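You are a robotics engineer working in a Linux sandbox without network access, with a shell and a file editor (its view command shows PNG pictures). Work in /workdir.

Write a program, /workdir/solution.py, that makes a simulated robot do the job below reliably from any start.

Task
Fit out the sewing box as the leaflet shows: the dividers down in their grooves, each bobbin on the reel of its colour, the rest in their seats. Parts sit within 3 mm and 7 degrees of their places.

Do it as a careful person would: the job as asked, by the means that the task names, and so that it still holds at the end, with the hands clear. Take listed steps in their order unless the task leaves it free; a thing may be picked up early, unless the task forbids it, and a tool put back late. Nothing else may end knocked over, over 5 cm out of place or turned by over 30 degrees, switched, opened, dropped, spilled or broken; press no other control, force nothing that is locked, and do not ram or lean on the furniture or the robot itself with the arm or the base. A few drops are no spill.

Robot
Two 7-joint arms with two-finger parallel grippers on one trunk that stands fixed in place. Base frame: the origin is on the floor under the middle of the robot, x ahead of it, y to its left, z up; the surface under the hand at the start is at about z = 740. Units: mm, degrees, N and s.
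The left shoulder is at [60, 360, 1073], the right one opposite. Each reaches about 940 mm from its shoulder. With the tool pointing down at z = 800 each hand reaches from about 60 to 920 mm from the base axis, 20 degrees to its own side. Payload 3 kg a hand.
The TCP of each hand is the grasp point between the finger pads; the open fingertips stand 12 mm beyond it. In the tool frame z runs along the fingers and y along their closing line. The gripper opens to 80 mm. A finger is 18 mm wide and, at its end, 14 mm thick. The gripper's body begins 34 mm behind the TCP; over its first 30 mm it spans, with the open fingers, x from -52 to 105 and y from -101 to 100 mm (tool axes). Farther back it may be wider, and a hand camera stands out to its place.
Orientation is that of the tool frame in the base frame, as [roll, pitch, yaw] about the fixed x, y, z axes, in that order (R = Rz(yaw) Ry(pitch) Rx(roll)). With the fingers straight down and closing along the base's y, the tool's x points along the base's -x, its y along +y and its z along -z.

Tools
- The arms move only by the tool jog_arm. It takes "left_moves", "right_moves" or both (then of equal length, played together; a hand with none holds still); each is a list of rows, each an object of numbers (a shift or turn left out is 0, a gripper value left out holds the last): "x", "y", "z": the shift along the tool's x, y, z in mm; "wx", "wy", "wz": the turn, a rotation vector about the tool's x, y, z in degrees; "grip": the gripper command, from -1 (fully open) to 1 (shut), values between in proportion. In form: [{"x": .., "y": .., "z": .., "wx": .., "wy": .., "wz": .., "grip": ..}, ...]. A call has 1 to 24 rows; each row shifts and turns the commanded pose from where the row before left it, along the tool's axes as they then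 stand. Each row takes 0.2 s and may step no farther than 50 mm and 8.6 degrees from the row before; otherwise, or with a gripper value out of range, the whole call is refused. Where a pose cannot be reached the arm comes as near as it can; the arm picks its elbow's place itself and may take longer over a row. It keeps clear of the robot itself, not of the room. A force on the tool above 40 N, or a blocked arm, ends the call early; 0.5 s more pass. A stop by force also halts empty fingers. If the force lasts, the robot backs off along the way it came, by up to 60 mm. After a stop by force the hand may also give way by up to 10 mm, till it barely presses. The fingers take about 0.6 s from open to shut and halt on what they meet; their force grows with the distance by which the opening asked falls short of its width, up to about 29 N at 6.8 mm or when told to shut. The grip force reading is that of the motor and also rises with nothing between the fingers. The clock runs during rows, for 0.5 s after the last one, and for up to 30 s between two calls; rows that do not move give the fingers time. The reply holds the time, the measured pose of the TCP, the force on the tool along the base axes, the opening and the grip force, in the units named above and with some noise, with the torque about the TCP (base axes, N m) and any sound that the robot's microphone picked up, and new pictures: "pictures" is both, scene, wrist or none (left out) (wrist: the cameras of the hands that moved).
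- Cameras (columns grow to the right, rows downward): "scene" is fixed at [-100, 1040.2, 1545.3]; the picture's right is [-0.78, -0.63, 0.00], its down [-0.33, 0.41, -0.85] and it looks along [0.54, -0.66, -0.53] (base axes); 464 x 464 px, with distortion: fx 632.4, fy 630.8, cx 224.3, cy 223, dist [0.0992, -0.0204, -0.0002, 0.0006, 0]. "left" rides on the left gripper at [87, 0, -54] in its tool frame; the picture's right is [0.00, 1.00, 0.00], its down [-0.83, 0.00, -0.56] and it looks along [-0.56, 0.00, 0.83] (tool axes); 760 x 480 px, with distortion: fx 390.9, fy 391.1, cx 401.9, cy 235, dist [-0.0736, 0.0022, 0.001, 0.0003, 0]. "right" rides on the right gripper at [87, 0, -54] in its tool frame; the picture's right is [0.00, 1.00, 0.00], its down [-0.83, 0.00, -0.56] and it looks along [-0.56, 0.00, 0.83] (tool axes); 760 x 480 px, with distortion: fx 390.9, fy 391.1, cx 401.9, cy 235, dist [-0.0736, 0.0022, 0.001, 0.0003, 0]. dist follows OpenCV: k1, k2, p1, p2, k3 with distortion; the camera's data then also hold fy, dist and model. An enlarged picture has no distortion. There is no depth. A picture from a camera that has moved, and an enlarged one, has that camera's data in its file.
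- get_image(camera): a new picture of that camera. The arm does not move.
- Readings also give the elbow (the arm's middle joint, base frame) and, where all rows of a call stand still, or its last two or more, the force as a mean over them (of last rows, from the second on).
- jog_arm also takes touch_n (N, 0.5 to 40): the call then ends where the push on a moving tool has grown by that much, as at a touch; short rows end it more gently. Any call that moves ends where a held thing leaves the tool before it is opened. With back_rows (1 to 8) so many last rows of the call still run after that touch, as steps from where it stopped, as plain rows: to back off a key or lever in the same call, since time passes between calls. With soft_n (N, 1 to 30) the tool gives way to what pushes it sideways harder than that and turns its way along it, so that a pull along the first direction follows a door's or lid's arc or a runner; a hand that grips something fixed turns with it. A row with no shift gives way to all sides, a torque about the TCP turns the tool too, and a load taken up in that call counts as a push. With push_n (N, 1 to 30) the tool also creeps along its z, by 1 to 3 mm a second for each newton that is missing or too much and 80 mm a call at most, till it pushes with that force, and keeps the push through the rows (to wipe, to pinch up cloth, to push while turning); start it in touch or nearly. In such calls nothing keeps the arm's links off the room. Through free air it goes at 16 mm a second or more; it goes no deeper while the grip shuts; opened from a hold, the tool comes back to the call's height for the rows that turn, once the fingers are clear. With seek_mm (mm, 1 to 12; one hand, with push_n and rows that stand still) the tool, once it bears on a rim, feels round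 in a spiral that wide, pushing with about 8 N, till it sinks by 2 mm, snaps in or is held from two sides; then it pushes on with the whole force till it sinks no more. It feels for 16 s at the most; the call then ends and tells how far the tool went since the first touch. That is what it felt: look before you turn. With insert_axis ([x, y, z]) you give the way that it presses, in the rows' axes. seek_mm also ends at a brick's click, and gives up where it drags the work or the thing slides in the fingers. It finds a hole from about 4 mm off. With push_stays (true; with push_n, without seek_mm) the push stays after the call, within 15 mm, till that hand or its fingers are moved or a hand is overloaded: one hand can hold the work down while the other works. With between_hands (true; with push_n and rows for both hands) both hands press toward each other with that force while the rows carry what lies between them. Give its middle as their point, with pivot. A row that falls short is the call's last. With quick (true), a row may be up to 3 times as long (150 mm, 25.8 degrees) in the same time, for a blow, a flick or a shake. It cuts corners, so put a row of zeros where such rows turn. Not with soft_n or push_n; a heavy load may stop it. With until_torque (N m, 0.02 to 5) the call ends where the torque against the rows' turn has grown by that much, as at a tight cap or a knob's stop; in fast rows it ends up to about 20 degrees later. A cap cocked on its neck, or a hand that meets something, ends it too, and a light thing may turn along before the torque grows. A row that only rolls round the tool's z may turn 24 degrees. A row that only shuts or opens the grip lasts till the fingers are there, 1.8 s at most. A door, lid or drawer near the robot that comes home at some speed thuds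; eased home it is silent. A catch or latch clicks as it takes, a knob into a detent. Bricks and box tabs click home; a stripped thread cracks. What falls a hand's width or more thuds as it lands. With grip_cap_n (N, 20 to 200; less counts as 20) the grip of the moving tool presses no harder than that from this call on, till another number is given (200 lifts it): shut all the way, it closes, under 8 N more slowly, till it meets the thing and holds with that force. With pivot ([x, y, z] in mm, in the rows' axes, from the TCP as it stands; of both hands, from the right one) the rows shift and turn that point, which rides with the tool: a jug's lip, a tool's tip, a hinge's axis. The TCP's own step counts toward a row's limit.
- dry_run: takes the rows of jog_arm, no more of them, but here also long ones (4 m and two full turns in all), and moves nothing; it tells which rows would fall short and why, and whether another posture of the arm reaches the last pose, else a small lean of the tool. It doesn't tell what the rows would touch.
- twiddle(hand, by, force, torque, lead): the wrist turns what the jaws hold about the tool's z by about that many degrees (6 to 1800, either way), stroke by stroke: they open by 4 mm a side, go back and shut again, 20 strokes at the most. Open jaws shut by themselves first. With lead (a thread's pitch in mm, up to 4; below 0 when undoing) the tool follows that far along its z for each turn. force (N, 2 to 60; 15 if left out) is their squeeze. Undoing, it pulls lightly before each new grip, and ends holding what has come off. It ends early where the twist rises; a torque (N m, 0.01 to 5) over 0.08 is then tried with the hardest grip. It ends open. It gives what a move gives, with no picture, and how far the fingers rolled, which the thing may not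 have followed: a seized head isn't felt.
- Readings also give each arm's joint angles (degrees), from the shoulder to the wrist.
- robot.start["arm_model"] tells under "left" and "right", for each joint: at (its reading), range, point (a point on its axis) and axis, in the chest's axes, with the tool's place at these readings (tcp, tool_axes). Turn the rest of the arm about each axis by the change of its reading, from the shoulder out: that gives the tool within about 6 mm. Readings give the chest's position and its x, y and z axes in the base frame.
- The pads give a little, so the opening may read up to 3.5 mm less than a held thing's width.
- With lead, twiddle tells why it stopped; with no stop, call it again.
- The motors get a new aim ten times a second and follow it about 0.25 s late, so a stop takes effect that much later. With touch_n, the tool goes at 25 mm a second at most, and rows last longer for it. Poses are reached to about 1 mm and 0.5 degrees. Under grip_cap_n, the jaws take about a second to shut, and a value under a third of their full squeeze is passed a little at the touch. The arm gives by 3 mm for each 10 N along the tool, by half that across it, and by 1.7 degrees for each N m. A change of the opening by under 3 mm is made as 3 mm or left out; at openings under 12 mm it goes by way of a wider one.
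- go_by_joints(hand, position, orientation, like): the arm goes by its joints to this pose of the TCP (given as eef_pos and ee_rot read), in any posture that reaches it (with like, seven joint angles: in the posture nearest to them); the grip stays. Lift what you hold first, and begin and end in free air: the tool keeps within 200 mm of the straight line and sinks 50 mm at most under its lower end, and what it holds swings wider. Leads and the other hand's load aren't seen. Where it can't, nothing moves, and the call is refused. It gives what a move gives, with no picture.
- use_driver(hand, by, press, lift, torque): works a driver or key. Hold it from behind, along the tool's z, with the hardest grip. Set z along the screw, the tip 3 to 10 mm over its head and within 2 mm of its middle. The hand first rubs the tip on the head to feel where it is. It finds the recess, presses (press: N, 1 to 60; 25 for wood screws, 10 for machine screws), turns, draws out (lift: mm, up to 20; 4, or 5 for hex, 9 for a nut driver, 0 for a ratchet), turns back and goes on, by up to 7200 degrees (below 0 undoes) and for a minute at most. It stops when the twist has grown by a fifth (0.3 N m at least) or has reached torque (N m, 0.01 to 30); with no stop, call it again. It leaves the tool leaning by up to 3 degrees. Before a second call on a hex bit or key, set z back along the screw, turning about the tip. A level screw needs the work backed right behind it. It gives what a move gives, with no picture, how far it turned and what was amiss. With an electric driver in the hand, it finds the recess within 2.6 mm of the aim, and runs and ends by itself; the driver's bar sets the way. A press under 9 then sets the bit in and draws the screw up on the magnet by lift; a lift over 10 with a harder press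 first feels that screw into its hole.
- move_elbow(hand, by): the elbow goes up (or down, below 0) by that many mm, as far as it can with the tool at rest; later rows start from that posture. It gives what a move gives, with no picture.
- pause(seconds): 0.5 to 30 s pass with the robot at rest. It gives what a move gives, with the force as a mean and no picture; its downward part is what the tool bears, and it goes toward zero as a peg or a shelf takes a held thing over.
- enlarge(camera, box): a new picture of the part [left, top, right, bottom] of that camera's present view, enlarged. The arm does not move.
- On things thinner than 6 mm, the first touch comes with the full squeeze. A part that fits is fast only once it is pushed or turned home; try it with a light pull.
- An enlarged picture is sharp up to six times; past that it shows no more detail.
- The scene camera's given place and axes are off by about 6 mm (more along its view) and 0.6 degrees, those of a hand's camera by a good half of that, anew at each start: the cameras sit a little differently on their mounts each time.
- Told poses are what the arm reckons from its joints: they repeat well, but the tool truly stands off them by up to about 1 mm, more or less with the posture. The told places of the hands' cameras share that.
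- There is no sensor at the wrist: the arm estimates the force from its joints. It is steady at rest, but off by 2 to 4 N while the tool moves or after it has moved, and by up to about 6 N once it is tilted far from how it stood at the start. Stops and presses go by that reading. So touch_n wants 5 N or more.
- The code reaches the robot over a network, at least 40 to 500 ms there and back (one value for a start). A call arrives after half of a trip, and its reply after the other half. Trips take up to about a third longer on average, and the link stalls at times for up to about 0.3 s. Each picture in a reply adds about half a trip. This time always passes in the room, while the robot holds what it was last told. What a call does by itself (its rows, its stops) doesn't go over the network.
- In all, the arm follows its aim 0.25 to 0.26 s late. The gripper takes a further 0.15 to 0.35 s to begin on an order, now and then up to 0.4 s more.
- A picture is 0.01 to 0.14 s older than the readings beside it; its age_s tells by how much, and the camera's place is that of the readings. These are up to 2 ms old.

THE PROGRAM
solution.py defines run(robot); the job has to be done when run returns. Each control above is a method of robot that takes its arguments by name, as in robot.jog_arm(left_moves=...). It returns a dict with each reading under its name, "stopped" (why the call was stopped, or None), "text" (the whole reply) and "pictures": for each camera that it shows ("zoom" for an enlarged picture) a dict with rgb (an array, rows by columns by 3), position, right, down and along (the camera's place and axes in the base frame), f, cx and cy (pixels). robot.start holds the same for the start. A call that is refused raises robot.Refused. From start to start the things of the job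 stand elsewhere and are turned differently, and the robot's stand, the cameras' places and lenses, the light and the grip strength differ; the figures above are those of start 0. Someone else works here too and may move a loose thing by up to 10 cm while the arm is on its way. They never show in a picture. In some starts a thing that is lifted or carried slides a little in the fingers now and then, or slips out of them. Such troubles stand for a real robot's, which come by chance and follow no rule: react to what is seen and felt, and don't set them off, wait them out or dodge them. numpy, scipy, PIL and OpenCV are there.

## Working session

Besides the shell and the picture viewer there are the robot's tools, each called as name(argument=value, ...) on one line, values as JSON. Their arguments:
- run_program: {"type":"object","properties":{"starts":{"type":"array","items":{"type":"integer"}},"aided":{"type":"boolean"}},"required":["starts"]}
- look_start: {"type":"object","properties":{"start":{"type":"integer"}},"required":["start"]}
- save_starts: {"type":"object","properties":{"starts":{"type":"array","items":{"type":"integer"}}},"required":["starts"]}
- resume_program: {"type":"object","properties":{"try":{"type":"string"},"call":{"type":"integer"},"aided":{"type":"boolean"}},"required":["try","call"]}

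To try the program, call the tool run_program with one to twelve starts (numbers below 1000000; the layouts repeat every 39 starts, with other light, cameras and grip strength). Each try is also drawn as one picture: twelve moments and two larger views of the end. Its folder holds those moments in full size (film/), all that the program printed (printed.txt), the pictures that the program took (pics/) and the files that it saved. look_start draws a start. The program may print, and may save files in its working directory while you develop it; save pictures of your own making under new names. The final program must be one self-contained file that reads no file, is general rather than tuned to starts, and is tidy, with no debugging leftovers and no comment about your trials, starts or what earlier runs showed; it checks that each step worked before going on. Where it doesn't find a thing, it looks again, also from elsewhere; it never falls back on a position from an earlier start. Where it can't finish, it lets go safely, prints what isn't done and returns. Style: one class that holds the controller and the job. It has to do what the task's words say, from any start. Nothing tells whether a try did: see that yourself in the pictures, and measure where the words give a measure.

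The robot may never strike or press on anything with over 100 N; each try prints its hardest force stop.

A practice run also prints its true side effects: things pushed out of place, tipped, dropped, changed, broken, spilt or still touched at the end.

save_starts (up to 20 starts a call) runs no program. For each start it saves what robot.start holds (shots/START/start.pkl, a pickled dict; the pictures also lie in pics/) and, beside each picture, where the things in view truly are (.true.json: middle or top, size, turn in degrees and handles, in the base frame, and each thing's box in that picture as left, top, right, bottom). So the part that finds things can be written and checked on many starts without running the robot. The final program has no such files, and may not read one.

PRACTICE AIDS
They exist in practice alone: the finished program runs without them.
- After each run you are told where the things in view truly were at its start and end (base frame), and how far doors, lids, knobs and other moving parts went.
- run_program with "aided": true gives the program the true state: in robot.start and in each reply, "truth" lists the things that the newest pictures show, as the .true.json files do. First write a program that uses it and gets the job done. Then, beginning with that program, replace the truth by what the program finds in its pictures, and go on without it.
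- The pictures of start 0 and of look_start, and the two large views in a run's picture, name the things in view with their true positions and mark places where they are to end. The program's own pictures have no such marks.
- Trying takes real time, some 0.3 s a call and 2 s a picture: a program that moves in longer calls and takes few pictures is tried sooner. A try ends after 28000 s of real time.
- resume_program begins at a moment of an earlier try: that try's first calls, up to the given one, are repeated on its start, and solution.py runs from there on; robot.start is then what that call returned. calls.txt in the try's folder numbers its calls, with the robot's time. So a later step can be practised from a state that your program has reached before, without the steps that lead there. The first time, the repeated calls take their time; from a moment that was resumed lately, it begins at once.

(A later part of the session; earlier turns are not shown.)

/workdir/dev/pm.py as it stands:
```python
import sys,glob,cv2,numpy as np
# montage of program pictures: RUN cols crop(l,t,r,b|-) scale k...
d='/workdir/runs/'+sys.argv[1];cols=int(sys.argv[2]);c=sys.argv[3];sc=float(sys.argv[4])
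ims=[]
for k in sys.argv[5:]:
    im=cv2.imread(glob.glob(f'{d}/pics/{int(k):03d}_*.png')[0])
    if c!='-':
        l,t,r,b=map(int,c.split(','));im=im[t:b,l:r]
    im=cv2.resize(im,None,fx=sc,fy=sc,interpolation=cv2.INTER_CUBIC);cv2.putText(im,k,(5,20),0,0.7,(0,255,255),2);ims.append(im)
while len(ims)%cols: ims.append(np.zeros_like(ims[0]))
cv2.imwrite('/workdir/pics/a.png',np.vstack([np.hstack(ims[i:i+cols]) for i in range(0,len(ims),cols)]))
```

View /workdir/runs/048_start3038/film.png

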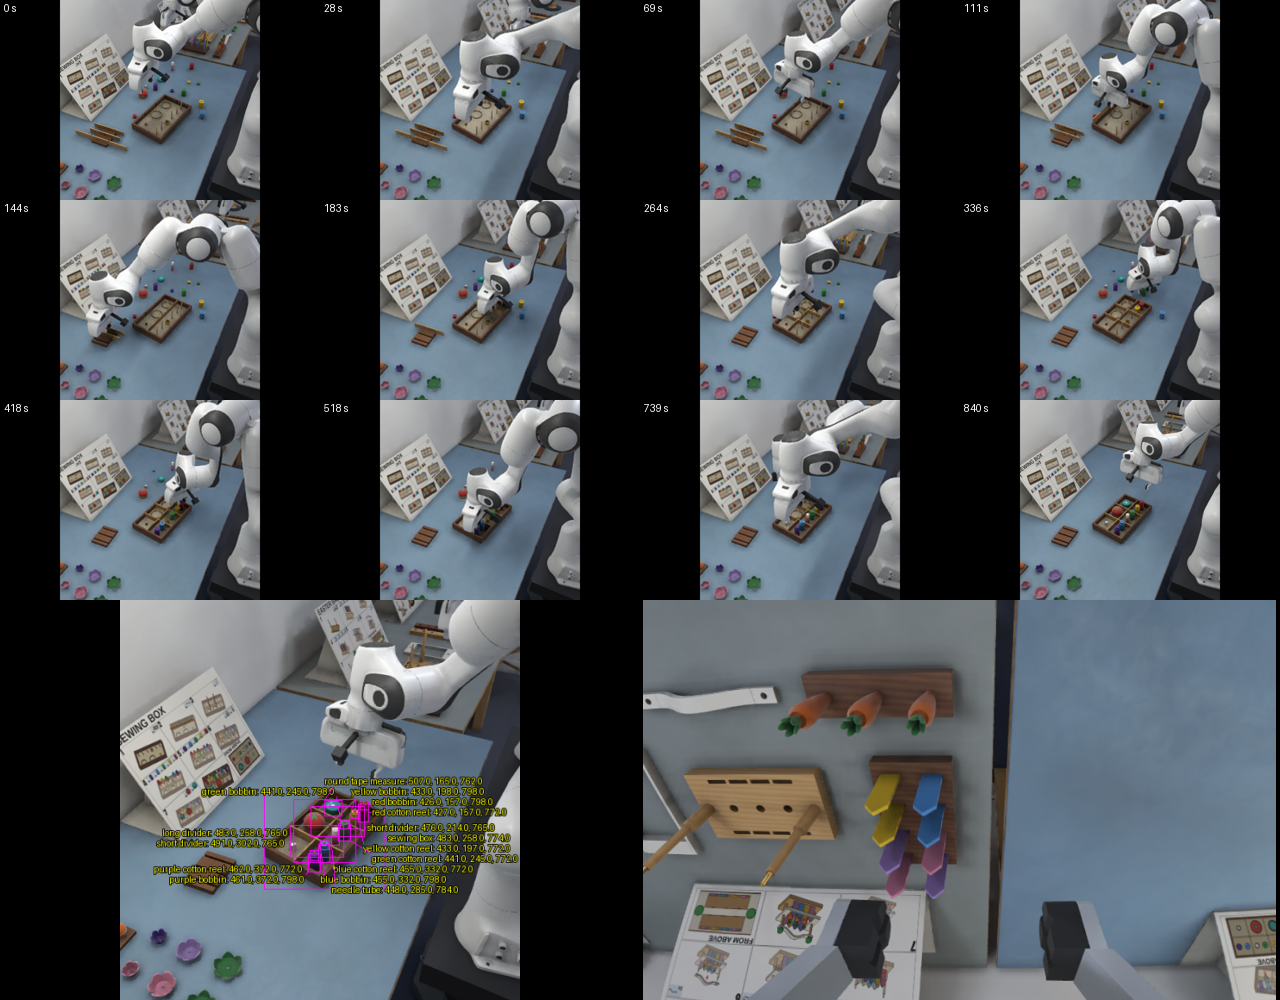

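```bash
cd /workdir; ls runs/048_start3038/pics/*.png | tail -32 | xargs -n1 basename | tr '\n' ' '; echo; tail -45 runs/048_start3038/calls.txt | tr '\n' ';'; N=$(ls runs/048_start3038/pics/*.png | tail -1 | xargs basename | cut -c1-3); N=$((10#$N)); python3 dev/pm.py 048_start3038 4 80,0,680,430 0.6 $(seq $((N-15)) $N)
```

```text
274_left.png 275_left.png 276_left.png 280_left.png 281_left.png 282_left.png 283_left.png 284_left.png 285_left.png 286_left.png 288_left.png 289_left.png 297_right.png 301_right.png 302_right.png 307_right.png 311_right.png 314_left.png 316_left.png 317_left.png 318_left.png 319_left.png 320_left.png 321_left.png 322_left.png 323_left.png 324_left.png 325_left.png 327_left.png 328_left.png 329_left.png 330_left.png 
238 670.3 s jog_arm;239 676.9 s jog_arm;240 680.6 s jog_arm;241 684.3 s jog_arm;242 702.0 s jog_arm;243 705.7 s jog_arm;244 709.4 s jog_arm;245 726.1 s jog_arm;246 732.1 s jog_arm;247 732.9 s jog_arm;248 736.4 s jog_arm;249 738.3 s jog_arm;250 739.3 s jog_arm;251 742.6 s jog_arm;252 743.7 s jog_arm;253 746.7 s jog_arm;254 748.2 s jog_arm;255 749.4 s jog_arm;256 753.5 s jog_arm;257 754.6 s jog_arm;258 758.0 s jog_arm;259 759.7 s jog_arm;260 760.7 s jog_arm;261 765.2 s jog_arm;262 766.2 s jog_arm;263 769.2 s jog_arm;264 770.7 s jog_arm;265 771.9 s jog_arm;266 777.4 s jog_arm;267 778.2 s jog_arm;268 782.0 s jog_arm;269 785.8 s jog_arm;270 789.5 s jog_arm;271 794.6 s jog_arm;272 798.3 s jog_arm;273 802.0 s jog_arm;274 807.5 s jog_arm;275 811.2 s jog_arm;276 814.9 s jog_arm;277 820.5 s jog_arm;278 824.2 s jog_arm;279 827.9 s jog_arm;280 832.7 s jog_arm;281 836.4 s jog_arm;282 840.1 s jog_arm;Traceback (most recent call last):
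  File "/workdir/dev/pm.py", line 6, in <module>
    im=cv2.imread(glob.glob(f'{d}/pics/{int(k):03d}_*.png')[0])
                  ~~~~~~~~~~~~~~~~~~~~~~~~~~~~~~~~~~~~~~~~~^^^
IndexError: list index out of range
```

View /workdir/pics/a.png

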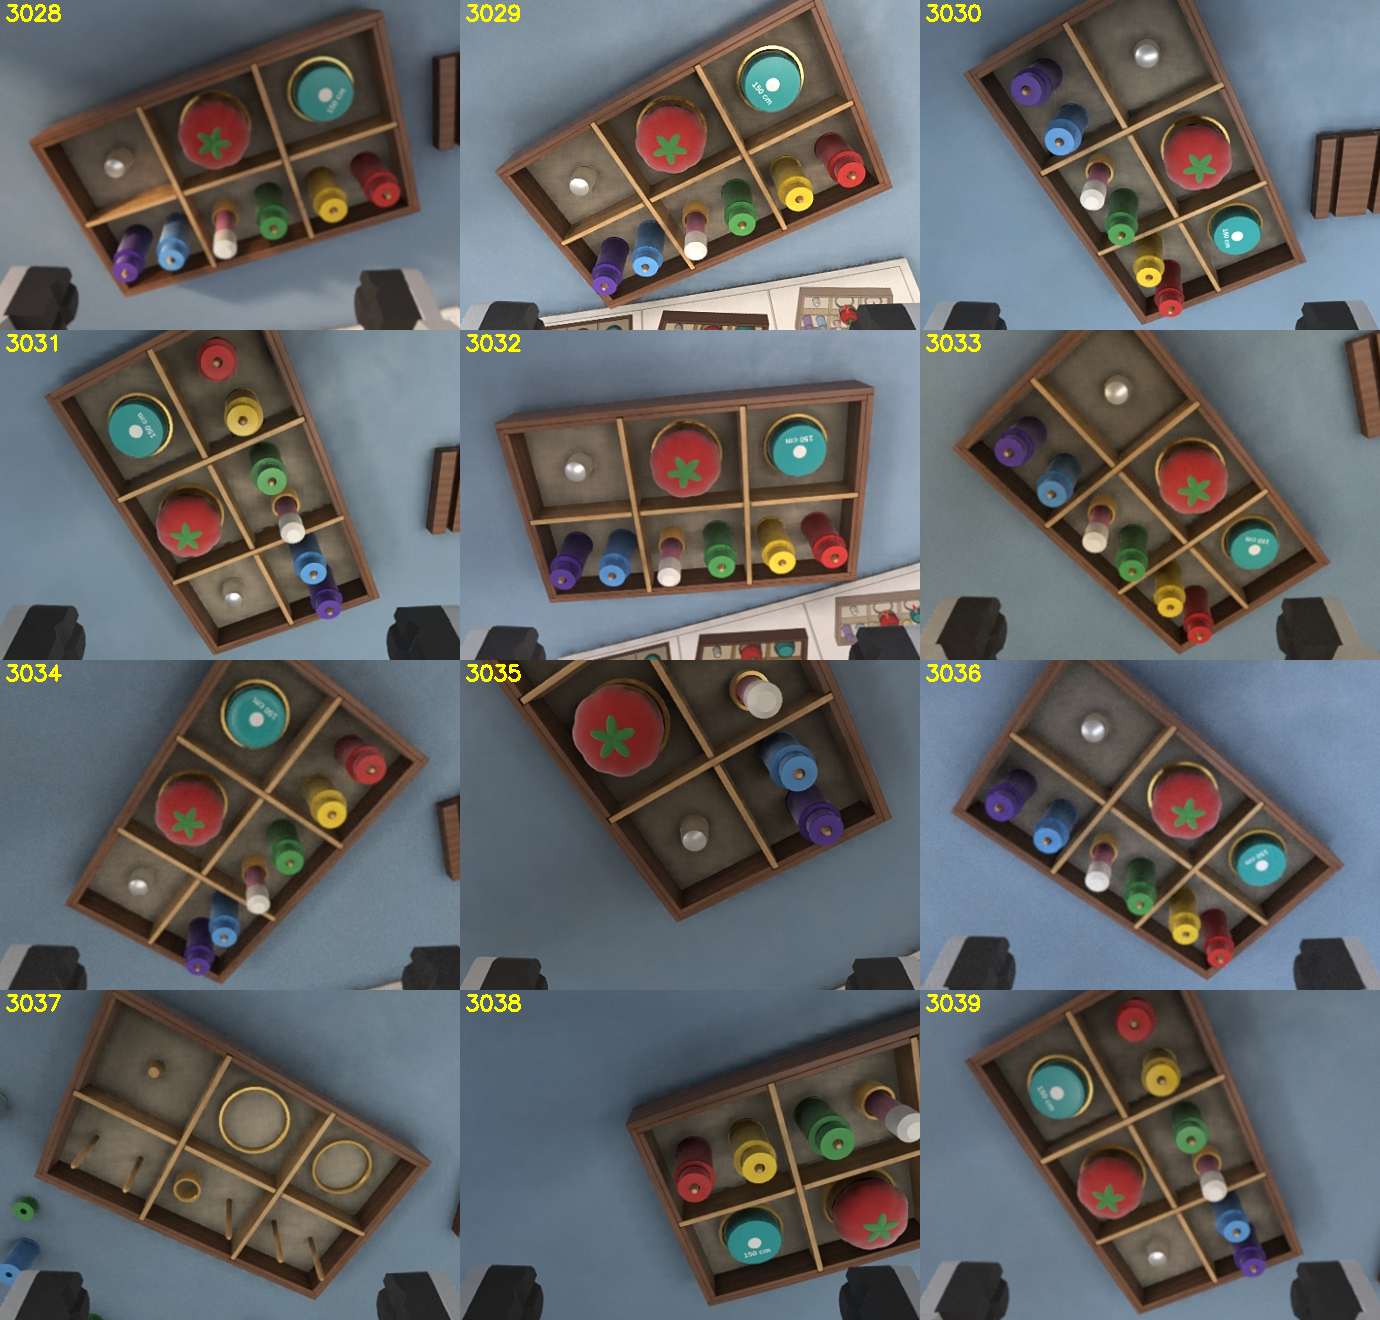

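```bash
cd /workdir; cat src/b_see.py | head -340
```

```text
    # ---------------------------------------------------------------- pictures

    @staticmethod
    def make_palette():
        """The nearest colour's label for each point of a grid over the log colour ratios."""
        grid = np.moveaxis(np.mgrid[-128:128, -128:128], 0, -1) / 64
        gaps = []
        for start, end in np.array(list(COLOURS.values())):
            share = np.clip((grid - start) @ (end - start) / np.sum((end - start) ** 2), 0, 1)
            gaps.append(np.linalg.norm(grid - start - share[..., None] * (end - start), axis=-1))
        return np.argmin(gaps, axis=0).astype(np.uint8)

    @staticmethod
    def camera_frame(picture):
        left, _, right = np.linalg.svd(np.array([picture[k] for k in ("right", "down", "along")]).T)
        out = np.eye(4)
        out[:3, :3], out[:3, 3] = left @ right, picture["position"]
        return out

    def make_view(self, hand, picture):
        """A hand camera's picture with the tool's frame and a colour label for each pixel."""
        tool = self.camera_frame(picture) @ np.linalg.inv(self.told_mount[hand])
        tool[:3, 3] = self.read[hand + "_eef_pos"]
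        rgb = picture["rgb"].astype(np.float32)
        view = SimpleNamespace(hand=hand, tool=tool, opening=self.read[hand + "_width"],
                               image=cv2.GaussianBlur(rgb, (0, 0), 0.6),
                               focal=np.array([picture["f"], picture.get("fy", picture["f"])]),
                               centre=np.array([picture["cx"], picture["cy"]]),
                               dist=np.array(picture.get("dist", np.zeros(5)), float), cover=np.zeros((1, 1)))
        logs = np.log(cv2.GaussianBlur(rgb, (0, 0), 1.0) + 4)
        ratios = logs[..., ::2] - logs[..., 1:2]
        spots = np.array(list(product(range(300, 850, 10), range(-380, 550, 10), [TABLE])))
        pixels = self.project(view, spots[self.visible(view, spots)])
        seen = self.sample(ratios, pixels)
        known = self.table_colour[hand] if hand in self.table_colour else np.median(seen, axis=0)
        bare = np.linalg.norm(seen - known, axis=1) < 0.09
        self.table_colour[hand] = np.median(seen[bare], axis=0) if bare.sum() > 300 else known
        tint = ratios - self.table_colour[hand]
        cell = np.clip(np.rint(tint * 64) + 128, 0, 255).astype(int)
        view.labels = self.palette[cell[..., 0], cell[..., 1]]
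        if bare.any():
            shaded = logs[..., 1] < np.median(self.sample(logs[..., 1], pixels[bare]))
            faint = (view.labels == LABEL["blue"]) & (np.linalg.norm(tint, axis=-1) < 0.15)
            view.labels[shaded & faint] = LABEL["table"]
        return view

    def camera(self, view):
        return view.tool @ self.mount[view.hand]

    def project(self, view, points):
        camera = self.camera(view)
        local = (points - camera[:3, 3]) @ camera[:3, :3]
        x, y = np.moveaxis(local[..., :2] / np.maximum(local[..., 2:], 1), -1, 0)
        k1, k2, p1, p2, k3 = view.dist
        r2 = np.minimum(x * x + y * y, 3)
        gain = 1 + r2 * (k1 + r2 * (k2 + r2 * k3))
        bent = (x * gain + 2 * p1 * x * y + p2 * (r2 + 2 * x * x),
                y * gain + 2 * p2 * x * y + p1 * (r2 + 2 * y * y))
        return np.stack(bent, -1) * view.focal + view.centre

    def on_level(self, view, pixel, z):
        """Where the pixel's ray meets the height z."""
        flat = cv2.undistortPoints(((pixel - view.centre) / view.focal).reshape(1, 1, 2), np.eye(3), view.dist)
        camera = self.camera(view)
        ray = camera[:3, :3] @ np.r_[flat.ravel(), 1]
        return camera[:3, 3] + ray * (z - camera[2, 3]) / min(ray[2], -1e-3)

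    def visible(self, view, points):
        """Which points lie in the picture, and neither behind a finger nor under the view's cover."""
        pixels = self.project(view, points)
        inside = np.all((pixels > 4) & (pixels < np.array(view.image.shape[1::-1]) - 5), axis=-1)
        eye = self.mount[view.hand][:3, 3]
        ray = (points - view.tool[:3, 3]) @ view.tool[:3, :3] - eye
        ahead = np.maximum(-ray[..., 0], 1e-6)
        low = eye[2] + ray[..., 2] * (eye[0] - 9) / ahead < 15
        aside = np.abs(eye[1] + ray[..., 1] * np.minimum(1, (eye[0] + 9) / ahead)) > view.opening / 2 - 0.5
        return inside & ~(low & aside) & (points[..., 2] > self.sample(view.cover, pixels) - 4)

    @staticmethod
    def index(image, pixels):
        """The rows and columns of the image that are nearest to the pixels."""
        index = np.clip(np.rint(pixels).astype(int), 0, np.array(image.shape[1::-1]) - 1)
        return index[..., 1], index[..., 0]

    def sample(self, image, pixels):
        return image[self.index(image, pixels)]

    def on_map(self, cells, points):
        """What the map's cells hold under the points."""
        return self.sample(cells.T, (points[..., :2] - MAP_LOW) / MAP_STEP)

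    def labels_at(self, view, points):
        return self.sample(view.labels, self.project(view, points))

    def top_view(self, views, z, colours, fewest=1):
        """A map of the level z: in what share of the views each cell shows one of the colours."""
        cells = self.map_cells(z)
        hits, looks = np.zeros((2, *cells.shape[:2]), np.float32)
        for view in views:
            seen = self.visible(view, cells)
            hits += seen & np.isin(self.labels_at(view, cells), [LABEL[colour] for colour in colours])
            looks += seen
        return hits / np.maximum(looks, fewest)

    @staticmethod
    def map_cells(z):
        x, y = np.meshgrid(*map(np.arange, MAP_LOW, MAP_HIGH, (MAP_STEP,) * 2), indexing="ij")
        return np.stack([x, y, np.full_like(x, z)], -1)

    def footprint(self, frame, half):
        """The map's cells within a rectangle of these half sizes about the frame."""
        return np.all(np.abs(self.carry(np.linalg.inv(frame), self.map_cells(TABLE))[..., :2]) < half, axis=-1)

    def best_match(self, layers, z):
        """The level frame whose patches score best. A layer is (map, patches); a patch is
        a weight and the half sizes of two rectangles about the origin, between which it lies."""
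        span = np.arange(-66, 67) * MAP_STEP
        best = (-np.inf, None)
        for yaw in np.arange(0, 180, 1.5):
            own = np.abs(np.stack(np.meshgrid(span, span, indexing="ij"), -1) @ self.frame(0, (yaw, 0, 0))[:2, :2])
            score = 0
            for image, patches in layers:
                kernel = 0
                for weight, outer, inner in patches:
                    patch = np.all(own < outer, -1) & ~np.all(own < inner, -1)
                    kernel = kernel + weight * patch / patch.sum()
                score = score + cv2.filter2D(image, -1, kernel, borderType=cv2.BORDER_CONSTANT)
            cell = np.unravel_index(np.argmax(score), score.shape)
            if score[cell] > best[0]:
                best = (score[cell], self.frame(np.r_[MAP_LOW + np.array(cell) * MAP_STEP, z], (yaw, 0, 0)))
        return best

    # ---------------------------------------------------------------- fitting edges

    @staticmethod
    def line(start, end, contrast, spacing=7):
        """Edge points as rows of place, direction and the change of colour across the edge."""
        start, end = np.array(start, float), np.array(end, float)
        length = np.linalg.norm(end - start)
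        share = np.linspace(0, 1, max(int(length / spacing), 5) + 2)[1:-1, None]
        rest = np.tile(np.r_[(end - start) / length, contrast], (len(share), 1))
        return np.c_[start + share * (end - start), rest]

    def edge_normals(self, view, points, directions):
        """The pixels of edge points, with the picture's directions along and across the edge."""
        pixels = self.project(view, points)
        along = self.project(view, points + 0.05 * directions) - pixels
        along /= np.linalg.norm(along, axis=1, keepdims=True) + 1e-12
        return pixels, along, np.c_[-along[:, 1], along[:, 0]]

    def match_edges(self, view, frame, edges, reach):
        """Look for each edge within so many pixels; an edge without a given change of colour
        takes the one between both ends of its search. Returns points, pixels, normals, hits."""
        edges = edges[self.visible(view, self.carry(frame, edges[:, :3]))]
        if not len(edges):
            return edges[:, :3], edges[:, :2], edges[:, :2], np.zeros(0, bool)
        pixels, along, normals = self.edge_normals(view, self.carry(frame, edges[:, :3]),
                                                   edges[:, 3:6] @ frame[:3, :3].T)
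        offsets = np.arange(-reach - 1, reach + 1.1, 0.5)
        colours = 0
        for aside in (-1.5, 0, 1.5):
            spots = (pixels + aside * along)[:, None] + normals[:, None] * offsets[:, None]
            colours += cv2.remap(view.image, spots.astype(np.float32), None, cv2.INTER_LINEAR,
                                 borderMode=cv2.BORDER_REPLICATE) / 3
        change = colours[:, -1] - colours[:, 0]
        change -= 0.6 * change.mean(axis=1, keepdims=True)
        change /= np.linalg.norm(change, axis=1, keepdims=True) + 1e-6
        contrast = np.where(edges[:, 6:].any(axis=1, keepdims=True), edges[:, 6:], change)
        slope = np.einsum("ijk,ik->ij", colours[:, 2:] - colours[:, :-2], contrast)
        peak = np.argmax(slope[:, 1:-1], axis=1) + 1
        before, top, after = (slope[np.arange(len(peak)), peak + k] for k in (-1, 0, 1))
        shift = offsets[peak + 1] + 0.25 * (before - after) / np.minimum(before - 2 * top + after, -1e-6)
        hits = (top >= np.maximum(before, after)) & (top > 2)
        return edges[:, :3], pixels + normals * np.where(hits, shift, 0)[:, None], normals, hits

    def align(self, views, edges_of, frame, spread, reaches, axes=np.eye(3), calibrate=False):
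        """Move the frame, by about the spread along and about the axes, until its edges lie on
        those in the views. With calibrate, the camera's mount moves too and the finger pads
        count as edges. Returns the frame and the share of its edges that were met."""
        hand = views[0].hand
        mount = self.mount[hand]
        spread = np.r_[spread, calibrate * np.array([6, 6, 6, 1, 1, 1])].astype(float)
        free = np.flatnonzero(spread)
        step = np.zeros(12)

        def apply(step):
            self.mount[hand] = self.nudged(mount, step[6:])
            return self.nudged(frame, step[:6], axes)

        def misses(step):
            moved, out = apply(step), []
            for view, pads, points, pixels, normals, _ in matches:
                expected = self.project(view, self.carry(view.tool if pads else moved, points))
                out.append(np.sum((expected - pixels) * normals, axis=1))
            return np.concatenate(out)

        for reach in reaches:
            moved = apply(step)
            matches = []
            for view in views:
                eye = self.carry(np.linalg.inv(moved), self.camera(view)[:3, 3])
                matches.append((view, False, *self.match_edges(view, moved, edges_of(view, moved, eye), reach)))
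                if calibrate:
                    wide = SimpleNamespace(**{**vars(view), "opening": np.inf})
                    matches.append((view, True, *self.match_edges(wide, view.tool, self.pad_edges(view), reach)))
            hits = np.concatenate([match[-1] for match in matches])
            for _ in range(3):
                miss = misses(step)
                slopes = np.stack([misses(step + 1e-3 * np.eye(12)[k]) - miss for k in free], 1) * 1e3
                weighted = slopes.T * hits / (1 + (4 * miss / reach) ** 2) / max(1, reach / 3)
                step[free] -= np.linalg.solve(weighted @ slopes + np.diag(spread[free] ** -2),
                                              weighted @ miss + step[free] / spread[free] ** 2)
        met = hits & (np.abs(misses(step)) < 1)
        return apply(step), met.sum() / max(len(met), 20)

    def pad_edges(self, view):
        """The outlines of both finger pads, in the tool frame."""
        lines = []
        for side, ends in product((1, -1), PAD_EDGES):
            ends = (np.array(ends) + [0, view.opening / 2, 0]) * [1, side, 1]
            lines.append(self.line(*ends[::-side], (0.33, 0.33, 0.33)))
        return np.vstack(lines)

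    def find_pads(self, views):
        """Shift the camera's mount to where the outlines of the dark finger pads show best."""
        shifts = np.array(list(product(range(-15, 16), repeat=3)))
        score = 0
        for view in views:
            edges, logs = self.pad_edges(view), np.log(view.image.mean(axis=2) + 4)
            _, _, normals = self.edge_normals(view, self.carry(view.tool, edges[:, :3]),
                                              edges[:, 3:6] @ view.tool[:3, :3].T)
            pixels = self.project(view, self.carry(view.tool, edges[:, :3] - shifts[:, None]))
            rise = self.sample(logs, pixels + 3 * normals) - self.sample(logs, pixels - 3 * normals)
            score += np.minimum(rise, 0.6).sum(axis=1)
        hand = views[0].hand
        self.mount[hand] = self.nudged(self.mount[hand], np.r_[shifts[np.argmax(score)], 0, 0, 0])

    def box_edges(self, view, frame, eye):
        """The box's outline, the edge of its floor and what shows of its pins and holders, as seen
        from the eye. A wall that is seen at a glancing angle mirrors the table."""
        lines = []
        for axis, sign in product((0, 1), (1, -1)):
            out = sign * np.eye(3)[axis]
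            along = np.cross(UP, out) * BOX_OUTER[1 - axis]
            outer, inner, eye_out = BOX_OUTER[axis], BOX_INNER[axis], eye @ out

            def rounded(centre, z, side):
                ray = np.array([centre - eye_out, z - eye[2]])
                ray *= side * BOX_ROUNDING / np.linalg.norm(ray)
                return out * (centre - ray[1]) + UP * (z + ray[0])

            rim = BOX_TOP - BOX_ROUNDING
            wall_shows, floor_shows = eye_out > outer + 0.15 * eye[2], eye_out < inner
            middle = rounded(outer - BOX_ROUNDING, BOX_UNDERSIDE + BOX_ROUNDING if wall_shows else rim, 1)
            lines.append(self.line(middle - along, middle + along, (-1, 0, 0.7)))
            middle = out * inner + UP * BOX_FLOOR if floor_shows else rounded(inner + BOX_ROUNDING, rim, -1)
            contrast = np.multiply((0.4, -1, 0), floor_shows)
            lines.append(self.line(middle - 0.87 * along, middle + 0.87 * along, contrast))
        done = {part.name for part in self.parts if part.done}
        for colour, x in PIN_X.items():
            side = np.cross(UP, eye - (x, PIN_Y, 0))
            if np.linalg.norm(side) > 40 and colour + " bobbin" not in done:
                side *= PIN_RADIUS / np.linalg.norm(side)
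                low, high = np.array([(x, PIN_Y, 53 if colour + " reel" in done else 16), (x, PIN_Y, 63)])
                contrast = np.multiply((-0.8, 0, 1), colour + " reel" not in done)
                lines.append(self.line(low + side, high + side, contrast))
                lines.append(self.line(high - side, low - side, contrast))
        for name in HOLDERS.keys() - done:
            x, y, radius, top = HOLDERS[name]
            out = self.ring(0, 0, 1, 0, 10 + int(radius))
            heights = np.where(out @ (eye - (x, y, 0)) > radius, BOX_FLOOR, top)
            points = (x, y, 0) + radius * out + heights[:, None] * UP
            lines.append(np.c_[points, np.cross(UP, out), np.tile((-0.8, 0, 1), (len(out), 1))])
        return np.vstack(lines)

    def divider_edges(self, part, eye):
        """Those edges of the board that lie between a face in view and a hidden one."""
        half = np.array([part.length, DIVIDER_THICKNESS, DIVIDER_HEIGHT]) / 2
        middle = UP * half[2]
        lines = []
        for (a, b), (sign_a, sign_b) in product(((0, 1), (1, 2), (2, 0)), product((1, -1), repeat=2)):
            out_a, out_b = sign_a * np.eye(3)[a], sign_b * np.eye(3)[b]
            shows_a, shows_b = (eye - middle) @ out_a > half[a], (eye - middle) @ out_b > half[b]
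            if shows_a != shows_b:
                along = np.cross(out_a, out_b) * half * (1 if shows_a else -1)
                centre = middle + (out_a + out_b) * half
                lines.append(self.line(centre - along, centre + along, (0, 0, 0), 4))
        for x, side in product((GROOVE_X, -GROOVE_X) * part.long, (1, -1)):
            if abs(eye[0] - x) > 0.3 * eye[2] > 2 * abs(eye[1]):
                lip = np.array([x + side * NOTCH_WIDTH / 2, 0, DIVIDER_HEIGHT - 1.2])
                lines.append(self.line(lip - (0, 1.5 * side, 0), lip + (0, 1.5 * side, 0), (0.6, 0.6, 0.5)))
        return np.vstack(lines)

    def slide_to_marks(self, part, view, frame):
        """Shift a held divider's frame lengthwise to where its cross edges show best: both lips
        of the dark notch below the camera, or else the foot of its end against the box's floor."""
        side = np.sign((self.camera(view) - frame)[:3, 3] @ frame[:3, 0])
        if part.long:
            marks = [(GROOVE_X + lip * NOTCH_WIDTH / 2, DIVIDER_HEIGHT - 1.2, (-0.3 * lip, 0, lip))
                     for lip in (1, -1)]
        else:
            marks = [(part.length / 2, 0, (-1, 0, 1))]
        shifts = np.arange(-9, 9, 0.1)[:, None] * frame[:3, 0]
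        logs, score = np.log(view.image + 4), 0
        for (x, z, contrast), y, beyond in product(marks, (-1, 0, 1), (-0.7, -0.3, 0.3, 0.7)):
            pixels = self.project(view, self.carry(frame, (side * (x + beyond), y, z)) + shifts)
            colours = cv2.remap(logs, pixels[None].astype(np.float32), None, cv2.INTER_LINEAR)[0]
            score += np.sign(beyond) * colours @ contrast
        return self.nudged(frame, np.r_[shifts[np.argmax(score)], 0, 0, 0])

    def outline(self, part, view, frame):
        """Indices of the part's points on the outline of its colours in the view, in order round it."""
        shown = np.flatnonzero(self.coloured(part, frame))
        pixels = self.project(view, self.carry(frame, part.points[shown]))
        pixels -= pixels.mean(axis=0)
        pixels = pixels @ np.linalg.cholesky(np.linalg.inv(pixels.T @ pixels + np.eye(2)))
        sector = np.floor(np.arctan2(-pixels[:, 1], pixels[:, 0]) * 30 / np.pi)
        order = np.lexsort((np.sum(pixels ** 2, axis=1), sector))
        return shown[order[np.r_[np.diff(sector[order]) > 0, True]]]

    def part_edges(self, part):
        """A function that gives the part's edges for a view, as align needs it."""
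        def edges_of(view, frame, eye):
            if not part.round:
                return self.divider_edges(part, eye)
            points = part.points[self.outline(part, view, frame)]
            return np.c_[points, np.roll(points, -1, 0) - np.roll(points, 1, 0), np.zeros_like(points)]
        return edges_of

    # ---------------------------------------------------------------- finding things

    @staticmethod
    def coloured(part, frame):
        """Which of the part's points show their colour: steel mirrors the table, except where
        it faces upward."""
        return (part.normals @ frame[2, :3] > 0.6 * np.linalg.norm(part.normals, axis=1)) | (not part.steel)

    def facing(self, part, view, frame):
        """How much of the view each of the part's points takes up with its colour."""
        eye = self.carry(np.linalg.inv(frame), self.camera(view)[:3, 3])
```

```bash
cd /workdir; python3 dev/pm.py 048_start3038 4 100,0,680,420 0.58 297 301 302 307 311 314 316 317 318 319 320 322 323 325 327 329; cat src/b_see.py | tail -n +341
```

```text
        return np.maximum(np.sum(part.normals * (eye - part.points), axis=1), 0) * self.coloured(part, frame)

    def likeness(self, part, frame, views):
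        """Near 1 where the views show the part's colours within its outline and not around it."""
        total = weight = 0
        points = self.carry(frame, part.points)
        for view in views:
            area = self.facing(part, view, frame)[::5]
            seen = area * self.visible(view, points[::5]) / (area.sum() + 1e-9)
            if seen.sum() < 0.3:
                continue
            right = self.labels_at(view, points[::5]) == part.labels[::5]
            rim = self.outline(part, view, frame)
            tangents = points[np.roll(rim, -1)] - points[np.roll(rim, 1)]
            pixels, _, normals = self.edge_normals(view, points[rim], tangents)
            band = pixels + normals * np.array([2.5, 5])[:, None, None]
            spilt = (self.sample(view.labels, band) == part.labels[rim]) & self.visible(view, points[rim])
            total += seen @ right - seen.sum() * spilt.mean()
            weight += seen.sum()
        return total / max(weight, 0.8)

    def climb(self, part, frame, views, steps, axes=np.eye(3)):
        """Shift and turn the frame by ever smaller steps as long as the likeness grows."""
        best = self.likeness(part, frame, views)
        moves = [sign * row for row in np.diag(steps) if row.any() for sign in (1, -1)]
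        for size in (1, 0.5, 0.25):
            for _ in range(8):
                trials = [self.nudged(frame, size * move, axes, part.middle) for move in moves]
                scores = [self.likeness(part, trial, views) for trial in trials]
                if max(scores) <= best:
                    break
                best, frame = max(scores), trials[np.argmax(scores)]
        return best, frame

    def guesses(self, part, view, stances):
        """Frames in the given stances that would put the part on a blob of its colour."""
        mask = cv2.morphologyEx((view.labels == part.colour).astype(np.uint8), cv2.MORPH_OPEN, np.ones((3, 3)))
        _, _, stats, centres = cv2.connectedComponentsWithStats(mask)
        own = part.labels == part.colour
        for centre, stance in product(centres[1:][stats[1:, cv2.CC_STAT_AREA] > 25], stances):
            frame = stance.copy()
            middle = self.carry(frame, part.points[own].mean(axis=0))
            for _ in range(2):
                frame[:2, 3] += (self.on_level(view, centre, middle[2]) - middle)[:2]
                area = self.facing(part, view, frame) * own + 1e-9
                middle = self.carry(frame, area @ part.points / area.sum())
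            if abs(frame[1, 3]) < 520 and self.on_map(self.table, middle) and self.over_ground(part, frame) > -1:
                yield frame

    def best_guesses(self, part, scored, views, steps):
        """Improve the best few of the scored frames; returns them with their likeness, best first."""
        chosen = []
        for score, frame in sorted(scored, key=lambda item: -item[0]):
            if score > 0.15 and len(chosen) < 6 and all(np.abs(frame - other).max() > 0.9 and (
                    np.linalg.norm(frame - other) > 10 or frame[:3, 2] @ other[:3, 2] < 0.5) for other in chosen):
                chosen.append(frame)
        return sorted((self.climb(part, frame, views, steps) for frame in chosen), key=lambda item: -item[0])

    def refine(self, part, frame, views, steps):
        """Fit the frame by colours, then by edges. Returns how well both agree, up to 2, and the frame."""
        frame = self.climb(part, frame, views, steps)[1]
        frame, met = self.align(views, self.part_edges(part), frame, steps, (4, 3, 2))
        return met + self.likeness(part, frame, views), frame

    def cleared_for(self, part, views):
        """The views made ready to seek the part. Their cover is the height at which the box's walls
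        and the other parts hide things; bigger parts of the same colour count as hiding all. In the
        box, what looks like the table is faded blue, and the floor is much duller than steel."""
        others = [other for other in self.parts if other.frame is not None and other is not part]
        grid = np.mgrid[-BOX_OUTER[0]:BOX_OUTER[0]:2, -BOX_OUTER[1]:BOX_OUTER[1]:2, BOX_TOP:BOX_FLOOR:-4]
        grid = grid.reshape(3, -1).T + (1, 1, 0)
        walls = self.carry(self.box, grid[np.any(np.abs(grid[:, :2]) > BOX_INNER, axis=1)])
        solids = np.vstack([self.carry(other.frame, other.points) for other in others] + [walls])
        mouth, outside = (self.carry(self.box, list(product((x, -x), (y, -y), heights)))
                          for (x, y), heights in ((BOX_INNER, [BOX_TOP]), (BOX_OUTER, (0, BOX_TOP))))
        views = [SimpleNamespace(**{**vars(view), "labels": view.labels.copy()}) for view in views]
        for view in views:
            view.cover = np.zeros(view.labels.shape, np.float32)
            np.maximum.at(view.cover, self.index(view.cover, self.project(view, solids)), solids[:, 2])
            view.cover = cv2.dilate(view.cover, np.ones((5, 5)))
            view.labels[self.covered(view, mouth) & (view.labels == LABEL["table"])] = LABEL["blue"]
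            for other in others:
                if other.middle[2] > part.middle[2] and part.colour in other.labels:
                    alike = self.covered(view, self.carry(other.frame, other.hull))
                    view.labels[alike], view.cover[alike] = LABEL["table"], np.inf
            if part.steel:
                floor = self.covered(view, outside) & (view.labels == LABEL["pale"])
                sheen = cv2.GaussianBlur(np.log(view.image + 4) @ (-0.75, 0, 1), (0, 0), 1)
                around, weight = (cv2.blur(image * floor, (81, 81)) for image in (sheen, 1.0))
                view.labels[floor & (sheen * weight < around + 0.1 * weight)] = LABEL["table"]
        return views

    def covered(self, view, points):
        """The pixels that the convex hull of the points covers, with a margin."""
        mask = np.zeros_like(view.labels)
        pixels = np.rint(np.clip(self.project(view, points), -999, 1999)).astype(np.int32)
        cv2.fillConvexPoly(mask, cv2.convexHull(pixels), 1)
        return cv2.dilate(mask, np.ones((5, 5))) > 0

    def find_round(self, part, views):
        """The agreement and frame of a round part that stands on the table."""
        scored = [(self.likeness(part, frame, [view]), frame) for view in views
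                  for frame in self.guesses(part, view, [self.frame((0, 0, TABLE))])]
        fits = [self.refine(part, frame, views, (2, 2, 0, 0, 0, 0))
                for _, frame in self.best_guesses(part, scored, views, (4, 4, 0, 0, 0, 0))[:2]]
        return max(fits, key=lambda item: item[0], default=(0, None))

    def over_ground(self, part, frame):
        """How high the part's lowest point is over the table, or over the box's floor."""
        return self.carry(frame, part.hull)[:, 2].min() - TABLE - BOX_FLOOR * self.in_box(part, frame)

    def doubt(self, part, frame, things):
        """How unlikely a round part is at the frame. Something has to bear it, most likely the
        ground, and none of the points on other things can lie within it."""
        height = self.over_ground(part, frame)
        x, y, z = (self.carry(np.linalg.inv(frame), things) - part.middle).T
        gap = np.maximum(np.hypot(x, y) - part.width / 2, np.abs(z) - part.middle[2]).min()
        return 2 if height < -4 or min(height, gap) > 5 else 0.1 * (abs(height) > 1) + 0.3 * (gap < -2)

    def find_fallen_round(self, part, views):
        """The agreement and frame of a round part that may lie anyhow and on anything. It more
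        likely rests on an end or on its side than leans."""
        stances = []
        on_side = [(yaw, 90, 0) for yaw in range(0, 360, 45)]
        for angles, level in product([(0, 0, 0), (0, 180, 0), *on_side], (0, BOX_FLOOR, 30, 50)):
            stances.append(self.frame(0, angles))
            stances[-1][2, 3] = TABLE + level - self.carry(stances[-1], part.hull)[:, 2].min()
        scored = [(self.likeness(part, frame, views), frame) for view in views
                  for frame in self.guesses(part, view, stances)]
        fits = []
        for _, frame in self.best_guesses(part, scored, views, (3, 3, 3, 12, 12, 12))[:3]:
            agreement, frame = self.refine(part, frame, views, (2, 2, 2, 8, 8, 8))
            if 8 < self.tilt(frame) % 90 < 82:
                fits.append((agreement - 0.15, frame))
            for pitch in (0, 90, 180)[:3 - part.either_way]:
                level = self.frame(self.carry(frame, part.middle), (self.heading(frame[:, 2]), pitch, 0))
                turn = 12 * (pitch == 90)
                fits.append(self.refine(part, level @ self.frame(-part.middle), views, (2, 2, 2, 0, 0, turn)))
                if abs(height := self.over_ground(part, fits[-1][1])) < 10:
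                    grounded = self.frame(-height * UP) @ fits[-1][1]
                    fits.append(self.refine(part, grounded, views, (2, 2, 0, 0, 0, turn)))
        things = self.obstacles(part)
        things = things[self.on_map(self.inland(), things)]
        return max(((agreement - self.doubt(part, frame, things), frame) for agreement, frame in fits),
                   key=lambda item: item[0], default=(0, None))

    def find_dividers(self, parts, views):
        """Find dividers that stand on edge by the streaks of their top edges. So thin a streak
        blends with the table and may look pale."""
        top = TABLE + RACK_SLOT + DIVIDER_HEIGHT
        streaks = (self.top_view(views, top - 3, ["wood"]) + 0.6 * self.top_view(views, top - 3, ["pale"])) ** 2
        streaks *= self.inland() & ~self.footprint(self.box, np.add(BOX_OUTER, 10))
        for part in parts:
            half = part.length / 2
            patches = ((1, (half, 2), (0, 0)), (-0.6, (half, 16), (999, 7)),
                       (-0.4, (half + 25, 2), (half + 5, 999)))
            score, frame = self.best_match([(streaks, patches)], top - DIVIDER_HEIGHT)
            part.frame = frame if score > 0.45 else None
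            streaks[self.footprint(frame, (half + 10, 10))] = 0

    def find_fallen_divider(self, part, views):
        """The likeness and frame of a divider that may lie anyhow. It is sought where all views
        agree on wood; its notches tell its top from its foot."""
        levels = TABLE + np.arange(2, 82, 5)
        solid = np.array([self.top_view(views, z, ["wood"], 2.5) for z in levels]) ** 3
        for other in self.parts:
            if not other.round and other is not part and other.frame is not None:
                taken = self.footprint(other.frame, (other.length / 2 + 6, 8))
                solid[levels < other.frame[2, 3] + DIVIDER_HEIGHT + 12] *= ~taken
        half = part.length / 2
        patches = ((0.7, (half, 2), (0, 0)), (0.3, (half, 12), (0, 0)), (-0.3, (half + 25, 4), (half + 5, 999)))
        _, level = self.best_match([(solid.max(axis=0) * self.inland(), patches)], 0)
        line = np.linspace(-half, half, 40)[:, None] * [1, 0, 0]

        def filled(frame):
            points = self.carry(frame, line)
            cells = np.c_[(points[:, 2] - levels[0]) / 5, (points[:, :2] - MAP_LOW) / MAP_STEP]
            cells = np.rint(cells).astype(int)
            return np.sum(solid[tuple(np.clip(cells, 0, np.array(solid.shape) - 1).T)] * (cells[:, 0] >= 0))

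        axis = max((level @ self.frame(UP * z, (0, pitch, 0)) for z, pitch in product(levels, range(-30, 31, 2))),
                   key=filled)
        starts = [axis @ self.frame(0, (0, 0, roll)) for roll in (0, 45, 90, 135)]
        starts.append(level @ self.frame(UP * levels[0], (0, 0, 90)))
        fits, edges_of = [], self.part_edges(part)
        for frame in starts:
            frame = frame @ self.frame(-part.middle)
            for reaches in ((12, 8, 5), (4, 3, 2)):
                frame = self.climb(part, frame, views, (6, 4, 4, 16, 2, 2), frame[:3, :3])[1]
                frame = self.align(views, edges_of, frame, (3, 2, 2, 4, 1, 1), reaches, frame[:3, :3])[0]
            fits.append((self.likeness(part, frame, views), frame))
        score, frame = max(fits, key=lambda item: item[0])
        places, heights = ((GROOVE_X, -GROOVE_X), range(16, 25)) if part.long else ((0,), range(2, 11))
        notches = [(x, 0, z) for x, z in product(places, heights)]

        def blocked(frame):
            points = self.carry(frame, notches)
            return sum(np.sum(self.labels_at(view, points) == LABEL["wood"]) for view in views)

        flipped = self.turned(part, frame, (180, 0, 0))
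        return score, min((frame, flipped), key=lambda frame: blocked(frame) - 3 * frame[2, 2])

    def find_box(self, views):
        """Find the box by its dark rim round a pale floor; its rings tell which way it faces."""
        rim = self.top_view(views, TABLE + BOX_TOP - 5, ["walnut"])
        floor = self.top_view(views, TABLE + BOX_FLOOR, ["pale"])
        layers = [(rim, [(1, (142, 87), (129, 74))]), (floor, [(1, (120, 65), (0, 0))])]
        score, frame = self.best_match(layers, TABLE)
        if score < 0.7:
            return None
        frame, _ = self.align(views, self.box_edges, frame, (20, 20, 0, 0, 0, 5), (10, 6, 4))
        rings = np.vstack([self.ring(x, y, radius - 1.5 + more, top - 1) for x, y, radius, top in HOLDERS.values()
                           if radius > 20 for more in (-3, 0, 3)])

        def brass(frame):
            points = self.carry(frame, rings)
            seen = np.concatenate([self.labels_at(view, points)[self.visible(view, points)] for view in views])
            return np.sum(np.isin(seen, (LABEL["wood"], LABEL["yellow"])))

        return max((frame, frame @ self.frame(0, (180, 0, 0))), key=brass)

    def map_table(self, views):
        """Note where the table is, and how much bare room it has at each spot."""
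        bare = (self.top_view(views, TABLE, ["table"]) > 0.3) | self.footprint(self.box, np.add(BOX_OUTER, 15))
        bare = cv2.morphologyEx(bare.astype(np.uint8), cv2.MORPH_OPEN, np.ones((5, 5)))
        _, pieces, stats, _ = cv2.connectedComponentsWithStats(bare)
        bare = (pieces == 1 + np.argmax(stats[1:, cv2.CC_STAT_AREA])).astype(np.uint8)
        self.table = cv2.morphologyEx(np.pad(bare, 61), cv2.MORPH_CLOSE, np.ones((61, 61)))[61:-61, 61:-61] > 0
        self.room = MAP_STEP * cv2.distanceTransform(np.pad(bare, 1), cv2.DIST_L2, 5)[1:-1, 1:-1]
        self.map_surroundings()

    def inland(self):
        """The map of the table without its wooden edge."""
        return cv2.erode(self.table.astype(np.uint8), np.ones((13, 13)), borderValue=0) > 0

    def map_surroundings(self):
        """Outline all that lies beside and behind the table as an obstacle that rises steeply.
        What stands at the back, such as the leaflet, has sheer sides and a wall behind it."""
        x = self.map_cells(TABLE)[..., 0]
        depth = MAP_STEP * cv2.distanceTransform((~self.table).astype(np.uint8), cv2.DIST_L2, 5)
        front = np.maximum.accumulate(x * self.table, axis=0)
        depth = np.maximum(depth, cv2.dilate((x - front) * (front > 650), np.ones((1, 5))))
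        depth[x > front.max()] = np.inf
        depth[(front == 0) & self.table.any(axis=0)] = 0
        outlines = []
        for level in range(0, 300, 15):
            solid = (STEEPNESS * depth > level).astype(np.uint8)
            cells = np.vstack(cv2.findContours(solid, cv2.RETR_LIST, cv2.CHAIN_APPROX_NONE)[0])[::4, 0, ::-1]
            outlines.append(np.c_[MAP_LOW + MAP_STEP * cells, np.full(len(cells), TABLE + level)])
        self.clutter = np.vstack(outlines)

    def map_rack(self, views):
        """Note the dark wood round the dividers as a low obstacle."""
        near = [self.footprint(part.frame, (60, 22)) for part in self.parts
                if not part.round and part.frame is not None]
        rack = (self.top_view(views, TABLE + RACK_TOP, ["walnut"]) > 0.4) & np.any(near, axis=0)
        self.clutter = np.vstack([self.clutter, self.map_cells(TABLE + RACK_TOP)[::2, ::2][rack[::2, ::2]]])
```

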